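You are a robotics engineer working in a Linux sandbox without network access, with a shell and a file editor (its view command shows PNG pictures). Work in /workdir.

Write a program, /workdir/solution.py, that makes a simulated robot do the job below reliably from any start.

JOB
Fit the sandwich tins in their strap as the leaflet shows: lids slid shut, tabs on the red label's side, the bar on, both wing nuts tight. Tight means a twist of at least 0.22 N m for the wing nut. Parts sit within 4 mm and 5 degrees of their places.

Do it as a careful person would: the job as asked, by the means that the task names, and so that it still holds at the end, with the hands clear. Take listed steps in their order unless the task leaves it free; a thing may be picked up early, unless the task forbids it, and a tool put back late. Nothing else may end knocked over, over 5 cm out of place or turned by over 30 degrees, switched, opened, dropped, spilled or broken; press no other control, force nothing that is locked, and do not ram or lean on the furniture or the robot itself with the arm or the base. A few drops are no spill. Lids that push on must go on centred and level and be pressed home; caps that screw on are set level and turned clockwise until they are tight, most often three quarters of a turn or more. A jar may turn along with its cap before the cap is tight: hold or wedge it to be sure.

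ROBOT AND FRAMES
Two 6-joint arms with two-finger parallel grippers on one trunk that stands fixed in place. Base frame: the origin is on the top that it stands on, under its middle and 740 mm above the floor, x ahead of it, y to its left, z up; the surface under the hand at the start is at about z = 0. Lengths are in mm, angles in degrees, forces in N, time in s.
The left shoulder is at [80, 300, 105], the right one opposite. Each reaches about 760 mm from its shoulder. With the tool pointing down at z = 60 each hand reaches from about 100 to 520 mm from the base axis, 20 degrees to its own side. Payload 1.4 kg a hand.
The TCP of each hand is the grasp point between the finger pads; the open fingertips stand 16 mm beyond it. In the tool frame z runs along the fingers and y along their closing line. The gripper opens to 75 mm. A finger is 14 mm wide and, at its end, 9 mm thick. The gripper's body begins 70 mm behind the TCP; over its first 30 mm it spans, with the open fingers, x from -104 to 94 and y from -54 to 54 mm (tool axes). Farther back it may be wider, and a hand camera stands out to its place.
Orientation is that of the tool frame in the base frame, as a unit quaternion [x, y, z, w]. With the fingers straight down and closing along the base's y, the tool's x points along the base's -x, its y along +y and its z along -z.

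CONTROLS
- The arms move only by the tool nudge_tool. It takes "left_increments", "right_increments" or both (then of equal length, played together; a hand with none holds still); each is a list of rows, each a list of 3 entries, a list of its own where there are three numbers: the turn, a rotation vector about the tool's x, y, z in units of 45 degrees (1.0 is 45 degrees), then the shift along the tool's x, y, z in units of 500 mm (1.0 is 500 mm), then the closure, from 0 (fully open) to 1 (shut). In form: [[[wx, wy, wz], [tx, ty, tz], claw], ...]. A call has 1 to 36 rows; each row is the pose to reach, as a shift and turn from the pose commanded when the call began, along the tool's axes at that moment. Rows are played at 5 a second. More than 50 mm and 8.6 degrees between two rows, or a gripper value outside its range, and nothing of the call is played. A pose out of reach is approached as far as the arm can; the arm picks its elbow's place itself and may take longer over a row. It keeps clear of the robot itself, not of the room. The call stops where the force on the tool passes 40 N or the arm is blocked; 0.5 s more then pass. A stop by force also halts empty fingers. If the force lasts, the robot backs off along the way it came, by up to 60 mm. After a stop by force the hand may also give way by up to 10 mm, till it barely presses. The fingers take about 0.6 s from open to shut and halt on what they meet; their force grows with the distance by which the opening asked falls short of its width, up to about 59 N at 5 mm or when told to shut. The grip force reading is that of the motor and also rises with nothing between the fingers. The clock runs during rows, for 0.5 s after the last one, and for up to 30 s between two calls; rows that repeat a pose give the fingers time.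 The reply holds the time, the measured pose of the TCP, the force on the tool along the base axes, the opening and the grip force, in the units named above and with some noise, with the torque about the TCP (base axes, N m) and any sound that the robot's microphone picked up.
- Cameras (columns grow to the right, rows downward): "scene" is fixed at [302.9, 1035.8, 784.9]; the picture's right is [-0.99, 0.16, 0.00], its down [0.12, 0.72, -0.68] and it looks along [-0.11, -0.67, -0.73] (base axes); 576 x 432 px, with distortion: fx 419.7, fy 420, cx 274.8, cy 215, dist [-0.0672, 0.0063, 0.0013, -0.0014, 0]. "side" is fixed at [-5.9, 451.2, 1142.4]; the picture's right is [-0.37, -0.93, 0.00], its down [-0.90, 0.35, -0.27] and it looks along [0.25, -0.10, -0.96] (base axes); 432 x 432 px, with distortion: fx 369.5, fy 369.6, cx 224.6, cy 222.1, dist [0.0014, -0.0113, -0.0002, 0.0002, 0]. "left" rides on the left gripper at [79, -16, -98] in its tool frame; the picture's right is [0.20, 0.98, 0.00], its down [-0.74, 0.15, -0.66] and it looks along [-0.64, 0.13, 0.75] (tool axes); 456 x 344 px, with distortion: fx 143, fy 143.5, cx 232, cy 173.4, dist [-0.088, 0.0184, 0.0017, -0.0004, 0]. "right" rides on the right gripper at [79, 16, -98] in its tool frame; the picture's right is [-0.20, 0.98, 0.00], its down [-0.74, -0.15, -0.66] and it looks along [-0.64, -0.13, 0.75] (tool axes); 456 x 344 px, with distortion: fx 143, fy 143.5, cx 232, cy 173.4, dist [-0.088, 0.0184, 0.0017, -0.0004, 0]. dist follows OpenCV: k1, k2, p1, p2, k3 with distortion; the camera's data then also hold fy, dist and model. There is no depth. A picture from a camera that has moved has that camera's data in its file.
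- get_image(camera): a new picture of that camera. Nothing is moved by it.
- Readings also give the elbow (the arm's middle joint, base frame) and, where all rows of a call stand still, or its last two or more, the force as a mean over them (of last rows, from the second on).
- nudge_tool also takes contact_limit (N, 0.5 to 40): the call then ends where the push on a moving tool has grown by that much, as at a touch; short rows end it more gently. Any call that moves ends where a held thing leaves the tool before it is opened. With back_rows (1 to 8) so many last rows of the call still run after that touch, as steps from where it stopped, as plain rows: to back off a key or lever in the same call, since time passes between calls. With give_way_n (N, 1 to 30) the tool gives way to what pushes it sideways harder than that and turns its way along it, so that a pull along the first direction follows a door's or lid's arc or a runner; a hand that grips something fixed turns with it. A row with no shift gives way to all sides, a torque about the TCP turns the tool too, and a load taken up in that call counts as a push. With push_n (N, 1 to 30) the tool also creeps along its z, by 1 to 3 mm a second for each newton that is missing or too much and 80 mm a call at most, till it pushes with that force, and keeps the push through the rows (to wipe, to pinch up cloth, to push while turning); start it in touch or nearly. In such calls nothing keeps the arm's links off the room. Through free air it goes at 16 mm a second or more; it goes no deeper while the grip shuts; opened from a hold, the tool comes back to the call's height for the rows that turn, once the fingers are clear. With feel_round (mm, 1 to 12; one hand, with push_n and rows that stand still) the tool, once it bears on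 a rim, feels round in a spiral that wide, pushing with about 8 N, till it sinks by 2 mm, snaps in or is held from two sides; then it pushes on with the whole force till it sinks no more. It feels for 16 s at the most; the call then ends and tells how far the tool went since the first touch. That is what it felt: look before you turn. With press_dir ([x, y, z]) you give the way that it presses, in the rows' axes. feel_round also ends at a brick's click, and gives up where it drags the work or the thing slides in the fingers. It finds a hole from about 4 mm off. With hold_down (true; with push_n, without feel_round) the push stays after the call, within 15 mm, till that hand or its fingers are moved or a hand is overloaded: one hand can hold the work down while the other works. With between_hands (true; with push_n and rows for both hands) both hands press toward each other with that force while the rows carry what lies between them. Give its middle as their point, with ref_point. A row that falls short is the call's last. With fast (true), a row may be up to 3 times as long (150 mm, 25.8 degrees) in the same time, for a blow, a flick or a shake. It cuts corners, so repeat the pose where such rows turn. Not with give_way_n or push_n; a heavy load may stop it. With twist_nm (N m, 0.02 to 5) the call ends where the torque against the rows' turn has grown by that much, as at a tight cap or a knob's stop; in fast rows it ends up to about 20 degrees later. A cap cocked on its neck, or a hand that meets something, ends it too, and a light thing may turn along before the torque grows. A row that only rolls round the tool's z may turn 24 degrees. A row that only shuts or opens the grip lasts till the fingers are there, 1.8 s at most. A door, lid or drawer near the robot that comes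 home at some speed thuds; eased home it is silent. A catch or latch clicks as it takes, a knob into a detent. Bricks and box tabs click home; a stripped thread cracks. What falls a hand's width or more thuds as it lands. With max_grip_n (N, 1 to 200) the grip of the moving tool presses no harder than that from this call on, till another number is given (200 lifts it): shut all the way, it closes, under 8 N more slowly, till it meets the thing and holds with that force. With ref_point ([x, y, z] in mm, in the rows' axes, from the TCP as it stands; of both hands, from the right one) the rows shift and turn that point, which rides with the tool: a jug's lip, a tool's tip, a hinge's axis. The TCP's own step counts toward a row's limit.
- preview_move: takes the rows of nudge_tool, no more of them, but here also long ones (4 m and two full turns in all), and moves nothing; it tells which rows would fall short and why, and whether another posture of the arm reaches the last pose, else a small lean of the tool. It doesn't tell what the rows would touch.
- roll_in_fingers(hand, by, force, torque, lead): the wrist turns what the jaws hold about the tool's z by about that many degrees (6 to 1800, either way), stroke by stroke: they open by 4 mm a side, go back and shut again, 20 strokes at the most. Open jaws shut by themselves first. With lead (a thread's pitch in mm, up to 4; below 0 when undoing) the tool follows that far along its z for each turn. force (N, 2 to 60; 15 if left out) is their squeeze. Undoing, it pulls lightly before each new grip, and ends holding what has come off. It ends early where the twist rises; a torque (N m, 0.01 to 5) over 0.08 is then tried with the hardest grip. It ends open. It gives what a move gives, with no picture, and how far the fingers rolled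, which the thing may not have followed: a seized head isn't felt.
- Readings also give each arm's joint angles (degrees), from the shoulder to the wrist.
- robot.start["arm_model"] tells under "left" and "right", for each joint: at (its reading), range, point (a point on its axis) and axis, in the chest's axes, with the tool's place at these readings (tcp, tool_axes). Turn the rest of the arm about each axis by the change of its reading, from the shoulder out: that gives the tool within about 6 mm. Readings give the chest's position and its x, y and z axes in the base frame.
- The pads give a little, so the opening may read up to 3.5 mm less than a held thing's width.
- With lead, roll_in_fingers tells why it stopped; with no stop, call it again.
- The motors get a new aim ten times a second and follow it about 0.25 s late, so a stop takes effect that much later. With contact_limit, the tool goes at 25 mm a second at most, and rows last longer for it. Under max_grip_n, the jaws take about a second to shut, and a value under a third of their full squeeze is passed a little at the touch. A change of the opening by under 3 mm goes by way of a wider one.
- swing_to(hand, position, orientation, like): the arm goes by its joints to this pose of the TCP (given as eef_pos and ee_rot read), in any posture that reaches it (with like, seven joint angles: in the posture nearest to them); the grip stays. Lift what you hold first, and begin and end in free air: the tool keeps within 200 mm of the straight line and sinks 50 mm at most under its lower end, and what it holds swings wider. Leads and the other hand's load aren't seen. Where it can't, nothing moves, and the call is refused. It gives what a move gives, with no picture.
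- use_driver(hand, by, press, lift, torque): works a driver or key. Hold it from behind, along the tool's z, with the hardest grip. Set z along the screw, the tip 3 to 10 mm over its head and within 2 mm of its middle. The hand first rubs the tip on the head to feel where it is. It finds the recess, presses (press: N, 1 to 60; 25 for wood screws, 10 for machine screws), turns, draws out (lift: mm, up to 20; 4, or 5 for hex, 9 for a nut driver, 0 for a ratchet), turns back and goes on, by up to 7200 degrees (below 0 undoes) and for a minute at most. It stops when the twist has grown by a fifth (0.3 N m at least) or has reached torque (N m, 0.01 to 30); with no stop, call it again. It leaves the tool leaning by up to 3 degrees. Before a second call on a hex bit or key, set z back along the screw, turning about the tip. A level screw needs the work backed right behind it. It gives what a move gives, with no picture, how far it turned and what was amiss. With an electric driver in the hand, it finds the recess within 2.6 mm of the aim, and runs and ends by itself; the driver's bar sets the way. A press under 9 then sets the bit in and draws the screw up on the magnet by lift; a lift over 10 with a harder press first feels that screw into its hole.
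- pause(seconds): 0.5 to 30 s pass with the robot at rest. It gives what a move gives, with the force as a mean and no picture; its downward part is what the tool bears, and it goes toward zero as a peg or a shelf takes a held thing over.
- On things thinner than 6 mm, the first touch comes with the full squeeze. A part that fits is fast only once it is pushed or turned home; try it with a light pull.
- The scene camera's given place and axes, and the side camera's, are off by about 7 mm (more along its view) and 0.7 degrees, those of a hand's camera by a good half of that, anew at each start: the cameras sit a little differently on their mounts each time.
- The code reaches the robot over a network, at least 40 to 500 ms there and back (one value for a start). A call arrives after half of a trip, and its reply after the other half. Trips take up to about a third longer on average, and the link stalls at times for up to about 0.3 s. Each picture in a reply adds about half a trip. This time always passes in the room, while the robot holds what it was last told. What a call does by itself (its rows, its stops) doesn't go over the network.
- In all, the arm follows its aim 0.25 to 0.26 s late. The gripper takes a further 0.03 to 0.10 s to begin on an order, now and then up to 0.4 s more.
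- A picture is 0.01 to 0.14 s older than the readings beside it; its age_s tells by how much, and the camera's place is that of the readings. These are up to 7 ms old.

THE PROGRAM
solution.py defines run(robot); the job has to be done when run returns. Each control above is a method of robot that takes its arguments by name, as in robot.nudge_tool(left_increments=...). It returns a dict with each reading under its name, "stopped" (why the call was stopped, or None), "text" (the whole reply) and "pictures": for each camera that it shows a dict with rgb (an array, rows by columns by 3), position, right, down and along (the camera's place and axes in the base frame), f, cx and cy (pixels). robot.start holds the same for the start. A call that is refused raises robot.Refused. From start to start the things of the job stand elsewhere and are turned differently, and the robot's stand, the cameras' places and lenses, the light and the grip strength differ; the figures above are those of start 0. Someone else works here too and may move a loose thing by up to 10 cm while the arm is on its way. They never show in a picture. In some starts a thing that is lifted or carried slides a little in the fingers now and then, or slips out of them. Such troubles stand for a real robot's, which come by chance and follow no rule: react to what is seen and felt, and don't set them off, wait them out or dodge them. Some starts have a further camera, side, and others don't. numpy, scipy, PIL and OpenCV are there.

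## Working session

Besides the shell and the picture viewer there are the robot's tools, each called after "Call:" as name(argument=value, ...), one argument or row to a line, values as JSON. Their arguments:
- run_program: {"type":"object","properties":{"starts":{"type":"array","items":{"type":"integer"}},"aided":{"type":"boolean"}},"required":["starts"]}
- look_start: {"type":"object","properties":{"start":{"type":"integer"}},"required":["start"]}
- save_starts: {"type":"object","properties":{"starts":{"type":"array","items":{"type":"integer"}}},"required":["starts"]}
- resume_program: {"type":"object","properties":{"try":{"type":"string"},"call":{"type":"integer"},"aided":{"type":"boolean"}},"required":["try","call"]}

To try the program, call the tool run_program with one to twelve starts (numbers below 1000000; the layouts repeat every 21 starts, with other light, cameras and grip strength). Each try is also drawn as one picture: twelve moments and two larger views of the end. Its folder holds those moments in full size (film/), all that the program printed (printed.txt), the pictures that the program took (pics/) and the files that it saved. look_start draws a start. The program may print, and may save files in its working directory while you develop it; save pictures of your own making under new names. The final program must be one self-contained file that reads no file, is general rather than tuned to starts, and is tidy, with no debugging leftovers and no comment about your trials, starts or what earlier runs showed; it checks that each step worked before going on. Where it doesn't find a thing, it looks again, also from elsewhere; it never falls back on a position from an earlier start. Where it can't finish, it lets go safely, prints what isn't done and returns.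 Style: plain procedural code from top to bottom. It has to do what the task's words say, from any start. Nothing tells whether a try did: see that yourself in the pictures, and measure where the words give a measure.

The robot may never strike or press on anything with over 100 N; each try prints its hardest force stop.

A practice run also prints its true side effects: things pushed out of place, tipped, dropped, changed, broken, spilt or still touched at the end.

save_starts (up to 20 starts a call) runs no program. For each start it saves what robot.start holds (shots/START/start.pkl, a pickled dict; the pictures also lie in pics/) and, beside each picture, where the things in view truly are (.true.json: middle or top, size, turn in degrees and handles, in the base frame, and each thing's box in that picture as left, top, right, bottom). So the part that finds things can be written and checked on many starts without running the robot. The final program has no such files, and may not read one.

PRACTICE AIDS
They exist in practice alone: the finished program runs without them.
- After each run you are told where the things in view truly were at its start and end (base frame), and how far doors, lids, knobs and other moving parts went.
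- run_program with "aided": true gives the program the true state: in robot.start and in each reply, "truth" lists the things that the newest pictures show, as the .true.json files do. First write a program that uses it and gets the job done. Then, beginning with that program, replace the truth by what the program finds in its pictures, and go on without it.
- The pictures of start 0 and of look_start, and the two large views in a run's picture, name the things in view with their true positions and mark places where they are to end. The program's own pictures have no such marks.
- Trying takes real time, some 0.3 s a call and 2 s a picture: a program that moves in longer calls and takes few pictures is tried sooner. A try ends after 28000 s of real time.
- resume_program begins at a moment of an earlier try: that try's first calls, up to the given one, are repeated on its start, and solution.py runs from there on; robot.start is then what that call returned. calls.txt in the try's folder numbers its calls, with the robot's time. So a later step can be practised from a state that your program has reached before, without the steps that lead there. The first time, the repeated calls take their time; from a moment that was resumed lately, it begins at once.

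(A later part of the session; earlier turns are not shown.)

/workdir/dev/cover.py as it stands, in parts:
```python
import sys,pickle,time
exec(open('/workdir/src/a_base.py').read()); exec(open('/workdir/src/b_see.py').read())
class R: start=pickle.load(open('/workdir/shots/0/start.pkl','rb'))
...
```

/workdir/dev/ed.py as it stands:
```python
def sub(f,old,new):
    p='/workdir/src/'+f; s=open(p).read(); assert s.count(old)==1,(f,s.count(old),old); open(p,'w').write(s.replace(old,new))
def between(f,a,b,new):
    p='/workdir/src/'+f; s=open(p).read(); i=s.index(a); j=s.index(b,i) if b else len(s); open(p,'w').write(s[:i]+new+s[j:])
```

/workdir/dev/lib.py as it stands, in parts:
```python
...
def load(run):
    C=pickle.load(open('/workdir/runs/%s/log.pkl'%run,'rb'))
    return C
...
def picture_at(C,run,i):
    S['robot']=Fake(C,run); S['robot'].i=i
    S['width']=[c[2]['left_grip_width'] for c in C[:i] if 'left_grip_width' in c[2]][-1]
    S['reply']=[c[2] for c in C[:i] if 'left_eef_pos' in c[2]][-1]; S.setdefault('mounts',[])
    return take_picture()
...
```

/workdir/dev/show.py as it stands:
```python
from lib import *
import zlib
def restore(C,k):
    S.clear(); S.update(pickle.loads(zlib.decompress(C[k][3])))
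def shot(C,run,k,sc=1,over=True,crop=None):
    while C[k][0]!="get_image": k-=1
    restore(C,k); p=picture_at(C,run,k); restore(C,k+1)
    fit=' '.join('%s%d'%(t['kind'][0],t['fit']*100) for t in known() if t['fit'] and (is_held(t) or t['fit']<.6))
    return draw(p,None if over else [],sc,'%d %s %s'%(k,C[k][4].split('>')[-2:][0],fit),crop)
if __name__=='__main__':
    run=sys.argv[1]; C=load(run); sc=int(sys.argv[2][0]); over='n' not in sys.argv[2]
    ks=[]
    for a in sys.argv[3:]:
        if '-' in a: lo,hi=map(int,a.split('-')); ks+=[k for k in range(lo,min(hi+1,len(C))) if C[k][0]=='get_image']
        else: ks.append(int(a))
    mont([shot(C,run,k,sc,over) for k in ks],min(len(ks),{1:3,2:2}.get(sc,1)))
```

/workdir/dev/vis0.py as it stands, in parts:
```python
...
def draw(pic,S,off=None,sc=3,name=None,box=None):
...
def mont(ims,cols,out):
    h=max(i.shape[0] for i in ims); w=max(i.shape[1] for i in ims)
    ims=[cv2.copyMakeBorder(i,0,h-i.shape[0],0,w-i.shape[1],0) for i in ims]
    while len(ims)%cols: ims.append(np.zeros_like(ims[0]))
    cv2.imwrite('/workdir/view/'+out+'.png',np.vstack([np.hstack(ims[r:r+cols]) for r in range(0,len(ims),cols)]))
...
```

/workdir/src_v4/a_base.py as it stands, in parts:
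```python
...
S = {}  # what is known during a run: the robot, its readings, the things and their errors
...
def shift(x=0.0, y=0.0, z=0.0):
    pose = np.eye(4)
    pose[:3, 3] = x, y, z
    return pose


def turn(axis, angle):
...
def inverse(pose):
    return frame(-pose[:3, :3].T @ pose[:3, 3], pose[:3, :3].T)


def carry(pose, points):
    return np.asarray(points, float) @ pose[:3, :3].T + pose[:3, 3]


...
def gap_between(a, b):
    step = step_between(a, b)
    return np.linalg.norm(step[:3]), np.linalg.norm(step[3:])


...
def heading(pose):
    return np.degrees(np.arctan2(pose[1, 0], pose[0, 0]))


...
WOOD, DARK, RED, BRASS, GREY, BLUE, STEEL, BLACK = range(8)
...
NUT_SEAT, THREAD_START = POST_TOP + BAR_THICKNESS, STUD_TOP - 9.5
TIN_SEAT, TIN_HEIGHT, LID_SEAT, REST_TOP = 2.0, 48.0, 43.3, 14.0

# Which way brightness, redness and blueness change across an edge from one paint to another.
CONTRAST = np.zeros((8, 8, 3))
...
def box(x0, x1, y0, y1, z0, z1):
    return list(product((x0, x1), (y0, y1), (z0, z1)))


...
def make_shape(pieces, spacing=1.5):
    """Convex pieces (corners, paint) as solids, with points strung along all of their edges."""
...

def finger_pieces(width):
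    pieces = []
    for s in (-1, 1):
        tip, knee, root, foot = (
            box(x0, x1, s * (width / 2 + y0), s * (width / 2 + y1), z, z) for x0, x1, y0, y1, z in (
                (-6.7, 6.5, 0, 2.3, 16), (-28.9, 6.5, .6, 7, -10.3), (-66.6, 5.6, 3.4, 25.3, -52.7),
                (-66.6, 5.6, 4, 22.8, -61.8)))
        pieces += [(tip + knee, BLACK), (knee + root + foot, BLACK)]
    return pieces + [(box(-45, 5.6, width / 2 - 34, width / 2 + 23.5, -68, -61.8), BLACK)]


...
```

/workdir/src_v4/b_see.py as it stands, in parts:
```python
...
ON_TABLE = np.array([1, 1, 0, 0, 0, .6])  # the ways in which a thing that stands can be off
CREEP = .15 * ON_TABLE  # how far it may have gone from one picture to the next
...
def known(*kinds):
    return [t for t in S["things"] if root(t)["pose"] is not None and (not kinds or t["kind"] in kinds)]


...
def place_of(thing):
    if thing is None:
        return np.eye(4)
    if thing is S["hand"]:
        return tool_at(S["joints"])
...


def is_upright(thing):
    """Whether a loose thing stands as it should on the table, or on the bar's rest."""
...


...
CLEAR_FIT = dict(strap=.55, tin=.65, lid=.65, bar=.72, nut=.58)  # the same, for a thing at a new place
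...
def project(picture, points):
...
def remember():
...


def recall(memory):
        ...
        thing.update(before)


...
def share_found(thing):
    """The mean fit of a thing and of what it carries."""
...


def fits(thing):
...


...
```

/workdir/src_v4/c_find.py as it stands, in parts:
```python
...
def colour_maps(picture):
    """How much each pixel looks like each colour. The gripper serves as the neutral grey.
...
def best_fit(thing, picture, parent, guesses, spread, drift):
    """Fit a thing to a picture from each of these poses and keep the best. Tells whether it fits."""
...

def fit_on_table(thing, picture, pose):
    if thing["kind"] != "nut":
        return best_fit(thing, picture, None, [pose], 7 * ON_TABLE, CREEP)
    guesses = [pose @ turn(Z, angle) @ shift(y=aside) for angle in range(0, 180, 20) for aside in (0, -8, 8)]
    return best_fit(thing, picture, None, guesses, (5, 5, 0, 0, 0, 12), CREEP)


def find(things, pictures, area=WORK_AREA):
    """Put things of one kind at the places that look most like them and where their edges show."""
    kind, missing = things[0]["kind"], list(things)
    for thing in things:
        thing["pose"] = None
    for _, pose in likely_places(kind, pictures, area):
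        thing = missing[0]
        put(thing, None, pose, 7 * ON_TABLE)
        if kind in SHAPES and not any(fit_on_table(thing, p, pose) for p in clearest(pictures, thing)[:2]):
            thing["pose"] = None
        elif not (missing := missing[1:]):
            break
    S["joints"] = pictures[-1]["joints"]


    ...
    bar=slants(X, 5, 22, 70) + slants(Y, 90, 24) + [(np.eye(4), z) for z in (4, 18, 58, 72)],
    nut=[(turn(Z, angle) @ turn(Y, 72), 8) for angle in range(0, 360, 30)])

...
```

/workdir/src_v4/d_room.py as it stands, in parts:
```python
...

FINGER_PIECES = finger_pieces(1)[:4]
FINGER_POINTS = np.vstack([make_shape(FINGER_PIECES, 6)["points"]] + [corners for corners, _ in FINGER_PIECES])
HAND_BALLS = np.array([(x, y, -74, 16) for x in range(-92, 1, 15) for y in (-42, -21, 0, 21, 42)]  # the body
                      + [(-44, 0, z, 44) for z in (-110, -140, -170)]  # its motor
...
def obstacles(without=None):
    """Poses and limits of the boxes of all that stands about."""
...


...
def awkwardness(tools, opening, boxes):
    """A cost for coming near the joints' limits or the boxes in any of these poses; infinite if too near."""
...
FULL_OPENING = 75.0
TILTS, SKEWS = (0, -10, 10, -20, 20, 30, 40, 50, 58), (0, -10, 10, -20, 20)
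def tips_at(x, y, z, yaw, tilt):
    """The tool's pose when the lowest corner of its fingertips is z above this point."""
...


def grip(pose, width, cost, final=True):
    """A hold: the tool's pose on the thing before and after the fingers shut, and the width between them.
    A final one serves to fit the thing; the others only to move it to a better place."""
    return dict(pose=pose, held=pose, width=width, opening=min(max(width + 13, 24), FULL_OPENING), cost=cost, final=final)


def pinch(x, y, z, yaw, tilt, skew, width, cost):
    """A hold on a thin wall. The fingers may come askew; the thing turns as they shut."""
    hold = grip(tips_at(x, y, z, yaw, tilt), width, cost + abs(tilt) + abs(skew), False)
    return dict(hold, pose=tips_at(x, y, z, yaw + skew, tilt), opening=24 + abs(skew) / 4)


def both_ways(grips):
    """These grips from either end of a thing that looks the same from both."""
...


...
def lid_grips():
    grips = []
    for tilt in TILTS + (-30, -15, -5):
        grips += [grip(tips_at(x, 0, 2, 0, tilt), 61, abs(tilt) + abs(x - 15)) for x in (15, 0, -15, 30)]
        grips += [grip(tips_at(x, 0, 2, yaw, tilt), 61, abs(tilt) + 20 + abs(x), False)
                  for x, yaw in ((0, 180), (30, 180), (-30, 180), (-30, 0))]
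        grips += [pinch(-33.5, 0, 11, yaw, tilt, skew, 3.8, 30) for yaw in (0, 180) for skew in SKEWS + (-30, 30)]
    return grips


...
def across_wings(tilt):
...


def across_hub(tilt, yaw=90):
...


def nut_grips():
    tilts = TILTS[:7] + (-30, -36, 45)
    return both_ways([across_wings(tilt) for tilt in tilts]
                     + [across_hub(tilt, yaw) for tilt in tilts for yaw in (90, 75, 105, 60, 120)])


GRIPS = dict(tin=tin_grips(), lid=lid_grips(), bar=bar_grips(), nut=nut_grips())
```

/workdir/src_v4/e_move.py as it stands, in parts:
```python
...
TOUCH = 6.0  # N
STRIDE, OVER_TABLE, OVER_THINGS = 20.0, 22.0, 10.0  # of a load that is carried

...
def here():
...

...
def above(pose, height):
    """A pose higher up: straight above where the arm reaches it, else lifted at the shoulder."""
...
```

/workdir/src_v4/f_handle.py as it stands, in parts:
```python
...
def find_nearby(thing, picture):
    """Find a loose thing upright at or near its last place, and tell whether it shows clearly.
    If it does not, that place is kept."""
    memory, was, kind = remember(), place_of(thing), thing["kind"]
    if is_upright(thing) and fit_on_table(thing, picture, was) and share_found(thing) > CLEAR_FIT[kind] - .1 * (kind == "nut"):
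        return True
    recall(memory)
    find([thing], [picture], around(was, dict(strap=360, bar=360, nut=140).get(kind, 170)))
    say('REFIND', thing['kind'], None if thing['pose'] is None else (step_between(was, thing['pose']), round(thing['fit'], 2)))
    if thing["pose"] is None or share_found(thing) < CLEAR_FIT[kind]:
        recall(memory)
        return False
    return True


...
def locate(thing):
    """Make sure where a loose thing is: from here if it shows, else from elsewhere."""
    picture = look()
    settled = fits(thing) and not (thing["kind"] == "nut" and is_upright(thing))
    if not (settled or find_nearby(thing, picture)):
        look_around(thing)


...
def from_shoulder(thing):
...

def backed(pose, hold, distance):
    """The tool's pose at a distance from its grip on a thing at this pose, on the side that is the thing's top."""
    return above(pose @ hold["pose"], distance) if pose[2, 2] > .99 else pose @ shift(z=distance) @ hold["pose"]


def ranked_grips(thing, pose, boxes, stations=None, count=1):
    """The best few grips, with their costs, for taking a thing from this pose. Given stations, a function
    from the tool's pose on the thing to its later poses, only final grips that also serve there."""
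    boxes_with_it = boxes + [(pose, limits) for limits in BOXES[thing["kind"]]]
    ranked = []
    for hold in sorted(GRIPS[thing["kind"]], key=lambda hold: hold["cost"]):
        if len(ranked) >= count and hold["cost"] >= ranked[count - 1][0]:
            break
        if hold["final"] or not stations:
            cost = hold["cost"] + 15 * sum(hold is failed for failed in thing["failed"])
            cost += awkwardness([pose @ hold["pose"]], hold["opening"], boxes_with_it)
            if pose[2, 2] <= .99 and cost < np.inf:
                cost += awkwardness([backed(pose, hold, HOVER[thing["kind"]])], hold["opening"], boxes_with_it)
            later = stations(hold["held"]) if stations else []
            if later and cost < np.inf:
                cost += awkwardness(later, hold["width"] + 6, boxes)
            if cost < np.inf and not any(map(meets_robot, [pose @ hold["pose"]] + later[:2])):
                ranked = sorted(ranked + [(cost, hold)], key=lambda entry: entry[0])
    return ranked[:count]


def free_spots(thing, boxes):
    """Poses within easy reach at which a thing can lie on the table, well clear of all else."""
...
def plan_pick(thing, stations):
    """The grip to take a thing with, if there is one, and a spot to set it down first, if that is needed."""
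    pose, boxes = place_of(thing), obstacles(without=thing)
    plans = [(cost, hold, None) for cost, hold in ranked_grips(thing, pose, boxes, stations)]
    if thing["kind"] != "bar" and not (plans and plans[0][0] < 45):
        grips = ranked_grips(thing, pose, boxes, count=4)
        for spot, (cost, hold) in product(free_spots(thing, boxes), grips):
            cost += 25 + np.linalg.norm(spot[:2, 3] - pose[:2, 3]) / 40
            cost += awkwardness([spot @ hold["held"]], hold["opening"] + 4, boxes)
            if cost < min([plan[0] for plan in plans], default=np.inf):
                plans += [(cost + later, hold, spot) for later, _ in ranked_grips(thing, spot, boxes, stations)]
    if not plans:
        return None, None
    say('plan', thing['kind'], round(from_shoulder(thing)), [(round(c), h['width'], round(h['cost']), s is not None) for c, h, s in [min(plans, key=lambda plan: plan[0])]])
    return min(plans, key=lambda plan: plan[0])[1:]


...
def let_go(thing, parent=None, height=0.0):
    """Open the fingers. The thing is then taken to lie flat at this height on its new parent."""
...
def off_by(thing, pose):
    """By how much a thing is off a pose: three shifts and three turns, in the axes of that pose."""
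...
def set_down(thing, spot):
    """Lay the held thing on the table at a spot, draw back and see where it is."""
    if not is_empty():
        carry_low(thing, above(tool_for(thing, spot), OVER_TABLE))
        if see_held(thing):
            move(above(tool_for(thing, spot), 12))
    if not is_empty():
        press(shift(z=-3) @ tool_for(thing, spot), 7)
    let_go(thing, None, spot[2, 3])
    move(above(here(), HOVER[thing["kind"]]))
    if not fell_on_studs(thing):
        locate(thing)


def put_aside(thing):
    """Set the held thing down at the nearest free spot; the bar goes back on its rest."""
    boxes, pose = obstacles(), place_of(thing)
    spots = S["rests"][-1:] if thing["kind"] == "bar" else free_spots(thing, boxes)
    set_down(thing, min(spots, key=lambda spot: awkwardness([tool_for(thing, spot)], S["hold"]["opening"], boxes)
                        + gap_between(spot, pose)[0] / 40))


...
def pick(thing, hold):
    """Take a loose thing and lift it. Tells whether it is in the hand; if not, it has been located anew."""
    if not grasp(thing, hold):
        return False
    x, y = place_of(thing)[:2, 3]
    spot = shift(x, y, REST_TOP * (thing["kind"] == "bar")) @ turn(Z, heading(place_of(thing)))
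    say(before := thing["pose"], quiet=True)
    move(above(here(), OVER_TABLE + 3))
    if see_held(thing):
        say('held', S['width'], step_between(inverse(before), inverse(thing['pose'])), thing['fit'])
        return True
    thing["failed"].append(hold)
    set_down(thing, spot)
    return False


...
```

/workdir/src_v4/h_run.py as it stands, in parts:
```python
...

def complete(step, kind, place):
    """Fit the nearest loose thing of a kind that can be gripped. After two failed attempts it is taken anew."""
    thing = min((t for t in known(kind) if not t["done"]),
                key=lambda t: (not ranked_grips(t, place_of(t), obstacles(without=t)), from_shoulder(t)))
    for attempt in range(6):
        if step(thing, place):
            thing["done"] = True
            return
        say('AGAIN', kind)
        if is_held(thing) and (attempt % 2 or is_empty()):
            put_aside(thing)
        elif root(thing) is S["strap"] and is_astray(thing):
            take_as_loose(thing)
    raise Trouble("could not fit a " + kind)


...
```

```bash
cd /workdir/dev; python - <<'E'
from ed import *
sub('d_room.py','''FINGER_PIECES = finger_pieces(1)[:4]
FINGER_POINTS = np.vstack([make_shape(FINGER_PIECES, 6)["points"]] + [corners for corners, _ in FINGER_PIECES])
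''','''# A finger takes up more room than it shows: four steps, each so far out along -x, so thick, and between these z.
FINGER_STEPS = (7, 9, 4.5, 16), (33, 11, -15, 4.5), (52, 18, -36, -15), (70, 25, -62, -36)
FINGER_BOXES = [(box(-out, 7, s * .5, s * (thick + .5), *z), BLACK) for s in (-1, 1) for out, thick, *z in FINGER_STEPS]
FINGER_POINTS = np.vstack([make_shape(FINGER_BOXES, 10)["points"]] + [corners for corners, _ in FINGER_BOXES])
''')
between('d_room.py','def grip(pose','def pinch','''def grip(pose, width, cost, final=True):
    """A hold: the tool's pose on the thing before and after the fingers shut, the width between them, and the
    thing's pose on a spot where it is set down. A final one serves to fit the thing; the others only to move it."""
    return dict(pose=pose, held=pose, width=width, opening=min(max(width + 13, 24), FULL_OPENING), rest=np.eye(4),
                cost=cost, final=final)


''')
sub('d_room.py','TILTS + (-30, -15, -5)','TILTS + (-24, -15, -5)')
between('d_room.py','def nut_grips','GRIPS = ','''def nut_grips():
    tilts = TILTS[:7] + (-24, 45)
    return both_ways([across_wings(tilt) for tilt in tilts + (-30,)]
                     + [across_hub(tilt, yaw) for tilt in tilts for yaw in (90, 75, 105, 60, 120)]
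                     + [pinch(0, 12, 11, 90, tilt, skew, 3.8, 50) for tilt in tilts + (-30, -36) for skew in SKEWS])


def righting_grips():
    """Holds across the wings of a nut on its side. The hand then leans as far as it can the other way, so that
    the nut drops on its base when it is let go."""
    grips = []
    for (yaw, tilts, tilt_after), roll in product([(0, (-24, -12, 0, 15), 47), (180, (45, 36, 24, 10, -10), -28)], ROLLS):
        for tilt in tilts:
            lean = SIDE_PITCH - abs(tilt_after - tilt)
            pose = inverse(on_side(roll)) @ tips_at(4 + tilt * (-.1 if yaw else .1), 0, .5, yaw, tilt)
            rest = turn(Z, yaw) @ shift(z=7.5 * np.sin(np.radians(lean))) @ turn(Y, lean) @ turn(Z, roll)
            grips.append(dict(grip(pose, 34.5, 3 * lean, False), rest=rest))
    return grips


''')
sub('d_room.py','nut=nut_grips())','nut=nut_grips(), fallen_nut=righting_grips())')
sub('a_base.py','def finger_pieces(width):','''def on_side(roll):
    """The pose of a nut that lies on its hub and on one wing, with its top toward x."""
    return shift(z=7) @ turn(Y, SIDE_PITCH) @ turn(Z, roll) @ shift(z=-10)


def finger_pieces(width):''')
sub('a_base.py','''43.3, 14.0
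''','''43.3, 14.0
SIDE_PITCH, ROLLS = 93, (-18, 18)  # of a nut that has fallen over
''')
between('c_find.py','def fit_on_table','def find(things','''def fit_on_table(thing, picture, pose):
    """Fit a loose thing about a pose. A nut is tried at all headings and, seen from near by, also on its side."""
    if thing["kind"] != "nut":
        return best_fit(thing, picture, None, [pose], 7 * ON_TABLE, CREEP)
    before, middle = remember(), shift(*carry(pose, (0, 0, 10))[:2]) @ turn(Z, heading(pose @ turn(Z, 90)) - 90)
    guesses = [middle @ turn(Z, angle) @ shift(y=aside) for angle in range(0, 180, 20) for aside in (0, -8, 8)]
    best_fit(thing, picture, None, guesses, (5, 5, 0, 0, 0, 12), CREEP)
    upright, share, stood = remember(), share_found(thing), pose[2, 2] > .5
    if share < .75 and (not stood or gap_between(place_of(S["camera"]), middle)[0] < 240):
        recall(before)
        guesses = [middle @ turn(Z, angle) @ shift(aside) @ on_side(roll)
                   for angle in range(0, 360, 20) for aside, roll in zip((-4, 4, 4, -4), ROLLS * 2)]
        best_fit(thing, picture, None, guesses, (.5, 6, 6, 12, 3, 3), (.03, .15, .15, .1, .03, .03))
        if share_found(thing) < share + (.04 if stood else -.02):
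            recall(upright)
    return fits(thing)


''')
sub('c_find.py','''    nut=[(turn(Z, angle) @ turn(Y, 72), 8) for angle in range(0, 360, 30)])''','''    nut=[])''')
sub('f_handle.py','''    if is_upright(thing) and fit_on_table(thing, picture, was) and share_found(thing) > CLEAR_FIT[kind] - .1 * (kind == "nut"):
        return True
''','''    if (kind == "nut" or is_upright(thing)) and fit_on_table(thing, picture, was):
        if share_found(thing) > CLEAR_FIT[kind] - .06 * (kind == "nut"):
            return True
''')
sub('f_handle.py','Find a loose thing upright at or near','Find a loose thing on the table at or near')
sub('f_handle.py','''    settled = fits(thing) and not (thing["kind"] == "nut" and is_upright(thing))
    if not (settled or find_nearby(thing, picture)):''','''    if not (fits(thing) and thing["kind"] != "nut" or find_nearby(thing, picture)):''')
between('f_handle.py','def backed','def ranked_grips','''def is_slanted(pose):
    return .5 < pose[2, 2] < .99


def backed(pose, hold, distance):
    """The tool's pose at a distance above its grip on a thing at this pose; from a slanted one, along its own z."""
    return pose @ shift(z=distance) @ hold["pose"] if is_slanted(pose) else above(pose @ hold["pose"], distance)


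''')
sub('f_handle.py','''    ranked = []
    for hold in sorted(GRIPS[thing["kind"]], key''','''    ranked, fallen_nut = [], thing["kind"] == "nut" and pose[2, 2] < .5
    for hold in sorted(GRIPS["fallen_nut" if fallen_nut else thing["kind"]], key''')
sub('f_handle.py','if pose[2, 2] <= .99 and cost','if is_slanted(pose) and cost')
sub('f_handle.py','''awkwardness([spot @ hold["held"]], hold["opening"] + 4, boxes)''','''awkwardness([spot @ hold["rest"] @ hold["held"]], hold["opening"] + 4, boxes)''')
sub('f_handle.py','''                plans += [(cost + later, hold, spot) for later, _ in ranked_grips(thing, spot, boxes, stations)]''',
'''                plans += [(cost + later, hold, spot @ hold["rest"])
                          for later, _ in ranked_grips(thing, spot, boxes, stations)]''')
sub('f_handle.py','let_go(thing, None, spot[2, 3])','let_go(thing, None, REST_TOP * (thing["kind"] == "bar"))')
sub('f_handle.py','''else free_spots(thing, boxes)
''','''else [spot @ S["hold"]["rest"] for spot in free_spots(thing, boxes)]
''')
sub('f_handle.py','''    x, y = place_of(thing)[:2, 3]
    spot = shift(x, y, REST_TOP * (thing["kind"] == "bar")) @ turn(Z, heading(place_of(thing)))
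''','''    spot = place_of(thing)
    if thing["kind"] != "nut":
        spot = shift(*spot[:2, 3], REST_TOP * (thing["kind"] == "bar")) @ turn(Z, heading(spot))
''')
between('h_run.py','def complete','    for attempt','''def next_thing(kind):
    """The loose thing to fit next: the nut on the side of the first stud, else the nearest that can be gripped."""
    loose = [t for t in known(kind) if not t["done"]]
    if kind == "nut":
        return min(loose, key=lambda nut: off_by(nut, place_of(S["strap"]))[Y])
    return min(loose, key=lambda t: (not ranked_grips(t, place_of(t), obstacles(without=t)), from_shoulder(t)))


def complete(step, kind, place):
    """Fit a loose thing of this kind at a place. After two failed attempts it is taken anew."""
    thing = next_thing(kind)
''')
sub('e_move.py','20.0, 22.0, 10.0','20.0, 16.0, 10.0')
E
sed -i 's/for stud,t in zip(STUDS,sorted(known(.nut.),key=rad))/for stud,t in zip(STUDS,sorted(known("nut"),key=lambda n:off_by(n,place_of(st))[1]))/; $d' t11.py
export OMP_NUM_THREADS=1; (python t9.py $(seq 0 20) > /tmp/t9.txt &  python t11.py $(seq 0 20) > /tmp/t11.txt; wait); cat /tmp/t9.txt /tmp/t11.txt
```

```text
 0 t295:0 t392:0 t414:0 t527:20 l357:0 l460:10 l481:15 l574:40>440 7.2
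 1 t322:0 t383:0 t451:0 t468:10 l333:0 l436:0 l472:0 l542:30>440 6.0
 2 t311:0 t365:0 t419:0 t530:20 l346:0 l423:0 l436:0 l574:30>439 7.8
 3 t326:0 t382:0 t475:10 t516:10 l346:0 l439:10 l449:0 l533:40 0.5
 4 t320:0 t398:0 t418:10 t457:0 l349:0 l444:0 l451:0 l530:35 0.4
 5 t293:0 t360:0 t397:0 t540:30 l362:0 l456:0 l492:0 l582:40>440 8.5
 6 t332:0 t403:0 t439:0 t497:20 l327:0 l436:0 l449:0 l553:55>440 8.2
 7 t324:0 t369:0 t454:20 t525:30 l337:0 l412:0 l433:0 l488:25 0.5
 8 t306:0 t407:0 t412:0 t539:30 l343:0 l468:0 l525:35 l545:40 11.6
 9 t304:0 t411:0 t433:0 t527:20 l314:0 l383:0 l447:0 l536:40 0.5
10 t290:0 t364:0 t410:0 t531:50 l324:0 l439:0 l461:0 l544:40 12.3
11 t463:0 t574:50 t605:58 t721:128>440 l256:0 l362:25 l393:0 l543:40 24.3
12 t285:0 t370:0 t415:0 t542:30 l339:0 l433:0 l435:0 l598:40>440 7.4
13 t525:90>440 t529:10 t667:88 t668:120>440 l280:0 l352:10 l442:10 l515:40 18.0
14 t265:0 t388:0 t391:0 t523:20 l336:0 l429:0 l487:15 l582:74>440 7.6
15 t509:20 t618:110>440 t631:65 t728:138>440 l302:0 l347:15>349 l464:10 l494:25 21.3
16 t271:0 t379:0 t421:0 t563:30 l341:0 l419:0 l435:0 l530:20>440 7.6
17 t307:0 t384:0 t412:0 t575:50 l333:0 l464:0 l502:30>440 l585:40 13.3
18 t277:0 t406:0 t412:0 t539:30 l353:0 l451:0 l513:20>440 l565:40 13.6
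19 t285:0 t367:0 t406:0 t476:10 l345:0 l460:0 l507:20>440 l593:40>440 17.4
20 t310:0 t401:0 t438:10 t488:10 l332:0 l432:0 l452:0 l550:40>440 6.6
 0 b373:0 n168:0 [90 0] n153:20>250 [90 0] 5.5
 1 b380:0 n143:0 [90 0] n121:35>250 [90 0] 7.4
 2 b381:0 n222:20 [90 0] 0.2
 3 b372:0 n183:20 [90 0] n174:0 [90 0] 0.3
 4 b374:0 n186:0 [90 0] n151:10 [90 0] 0.3
 5 b372:0 n195:0 [90 0] n113:60>250 [90 0] 8.3
 6 b381:0 n153:0 [90 0] n165:0 [90 0] 0.2
 7 b368:0 n206:20>250 [90 0] n166:0 [90 0] 7.3
 8 b390:0 n261:0 [90 0] n157:0 [90 0] 0.2
 9 b385:0 n238:0 [90 0] n146:20>250 [90 0] 5.7
10 b362:0 n160:0 [90 0] n130:0 [90 0] 0.2
11 b476:0 n147:20>249 [90 0] n359:20 [45 20] 7.5
12 b366:0 n216:0 [90 0] n130:0 [90 0] 0.2
13 b456:0 n187:0 [90 0] n443:20 [45 10] 0.3
14 b368:0 n120:0 [90 0] n148:20>250 [90 0] 6.3
15 b482:0 n205:0 [90 0] n279:20 [45 30] 0.3
16 b380:0 n212:0 [90 0] n182:0 [90 0] 0.2
17 b365:0 n165:10 [90 0] n216:0 [90 0] 0.2
18 b381:0 n126:0 [90 0] n162:0 [90 0] 0.2
19 b345:0 n125:0 [90 0] n190:0 [90 0] 0.2
20 b343:0 n209:10 [90 0] n133:20 [90 0] 0.2
```

```bash
cd /workdir/dev; cat > t35.py <<'E'
from show import *
def test(run,C,k):
    restore(C,k); p=picture_at(C,run,k); restore(C,k+1); S['joints']=p['joints']
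    n=min([t for t in known('nut') if not t['done']],key=lambda t:np.linalg.norm(place_of(t)[:3,3]-here()[:3,3]))
    was=place_of(n); f0=n['fit']; t0=time.time(); fit_on_table(n,p,was); T=n['pose']
    return '%d:%s%.2f%s'%(k,'U' if T[2,2]>.5 else 'L',n['fit'] or 0,'' if T[2,2]>.5 else '(%.0f,%.0f,%.0f,%.0f)'%(*carry(T,(0,0,10))[:2],np.degrees(np.arctan2(T[1,2],T[0,2])),np.degrees(np.arcsin(T[2,1]))))
for a in sys.argv[1:]:
    run=a.split(':')[0]; C=load(run)
    if ':' in a: ks=list(map(int,a.split(':')[1].split(',')))
    else: ks=[k for k,c in enumerate(C) if c[0]=='get_image' and 'start_nut' in c[4] and 'locate>look' in c[4] and 'bring>locate' not in c[4]]
    print(run,*[test(run,C,k) for k in ks],flush=True)
E
export OMP_NUM_THREADS=1; python t35.py 024_start132:495,498,501,504,507,510,513,516,520,527,530 024_start129:384,387,390,393,396,400,403,410,548 > /tmp/a.txt & python t35.py 024_start126 024_start130 024_start131 024_start135 024_start139 024_start141 022_start115 022_start119 022_start121 022_start122 022_start123 022_start124 022_start125; wait; cat /tmp/a.txt
```

```text
024_start126 338:U0.81 355:U0.79 358:U0.77 473:U0.75
024_start130 312:U0.84 329:U0.83 332:U0.84 448:U0.71 451:U0.74
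024_start131 324:U0.70 339:U0.72 342:U0.78 357:U0.67 360:U0.75 383:U0.80 386:U0.73 510:U0.82
024_start135 327:U0.74 344:U0.75 347:U0.81 459:L0.66(180,105,-151,18)
024_start139 401:U0.83 514:U0.78
024_start141 398:U0.78 506:U0.68 509:U0.74
022_start115 318:U0.65 443:L0.67(176,191,-152,18) 458:U0.63 462:U0.78 477:U0.74 480:U0.70
022_start119 343:U0.74 346:U0.71 369:U0.82 372:U0.59 495:U0.71 512:U0.76 515:U0.79
022_start121 342:U0.76 464:U0.66
022_start122 337:U0.81 341:U0.75 461:U0.75
022_start123 346:U0.76 361:U0.76 364:U0.81 383:U0.82 386:U0.75 507:U0.76
022_start124 378:U0.77 494:U0.79
022_start125 348:U0.78 365:U0.57 368:U0.72 371:U0.72 491:U0.76
024_start132 495:L0.78(175,437,-41,18) 498:L0.72(176,438,-29,17) 501:L0.68(176,437,-43,18) 504:L0.69(176,437,-38,18) 507:L0.77(177,438,-38,18) 510:L0.73(176,437,-39,19) 513:L0.72(175,437,-40,18) 516:L0.67(175,437,-40,17) 520:U0.50 527:U0.57 530:L0.68(174,421,-91,-18)
024_start129 384:L0.76(154,162,-112,18) 387:L0.69(153,162,-111,18) 390:L0.70(154,162,-116,18) 393:L0.72(154,161,-114,18) 396:L0.76(153,162,-109,18) 400:L0.63(155,162,-122,18) 403:L0.67(154,157,-147,17) 410:L0.69(152,161,-112,18) 548:L0.71(117,107,178,18)
```

```bash
cd /workdir/dev; cat > t36.py <<'E'
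from show import *
cols=[]
for a in sys.argv[1:]:
    run,ks=a.split(':'); C=load(run)
    for k in map(int,ks.split(',')):
        restore(C,k); p=picture_at(C,run,k); restore(C,k+1); S['joints']=p['joints']
        view=inverse(place_of(S['camera']))
        n=min([t for t in known('nut') if not t['done']],key=lambda t:np.linalg.norm(place_of(t)[:3,3]-here()[:3,3]))
        u=project(p,carry(view@place_of(n),(0,0,8))).astype(int); crop=(max(u[0]-26,0),max(u[1]-24,0),u[0]+26,u[1]+24)
        a1=draw(p,[],5,'%d'%k,crop); a2=draw(p,[n],5,'%.2f'%(n['fit'] or 0),crop)
        fit_on_table(n,p,place_of(n)); a3=draw(p,[n],5,'%.2f'%(n['fit'] or 0),crop)
        m=colour_maps(p); q=dict(p,rgb=np.uint8(255*np.dstack([m['wood']]*3))); a4=draw(q,[],5,None,crop)
        cols.append([a1,a2,a3,a4])
mont([c[i] for i in range(4) for c in cols],len(cols))
E
python t36.py 024_start135:459 022_start115:443 022_start125:365 024_start132:495,527 024_start129:400,403
```

```text
(no output)
```

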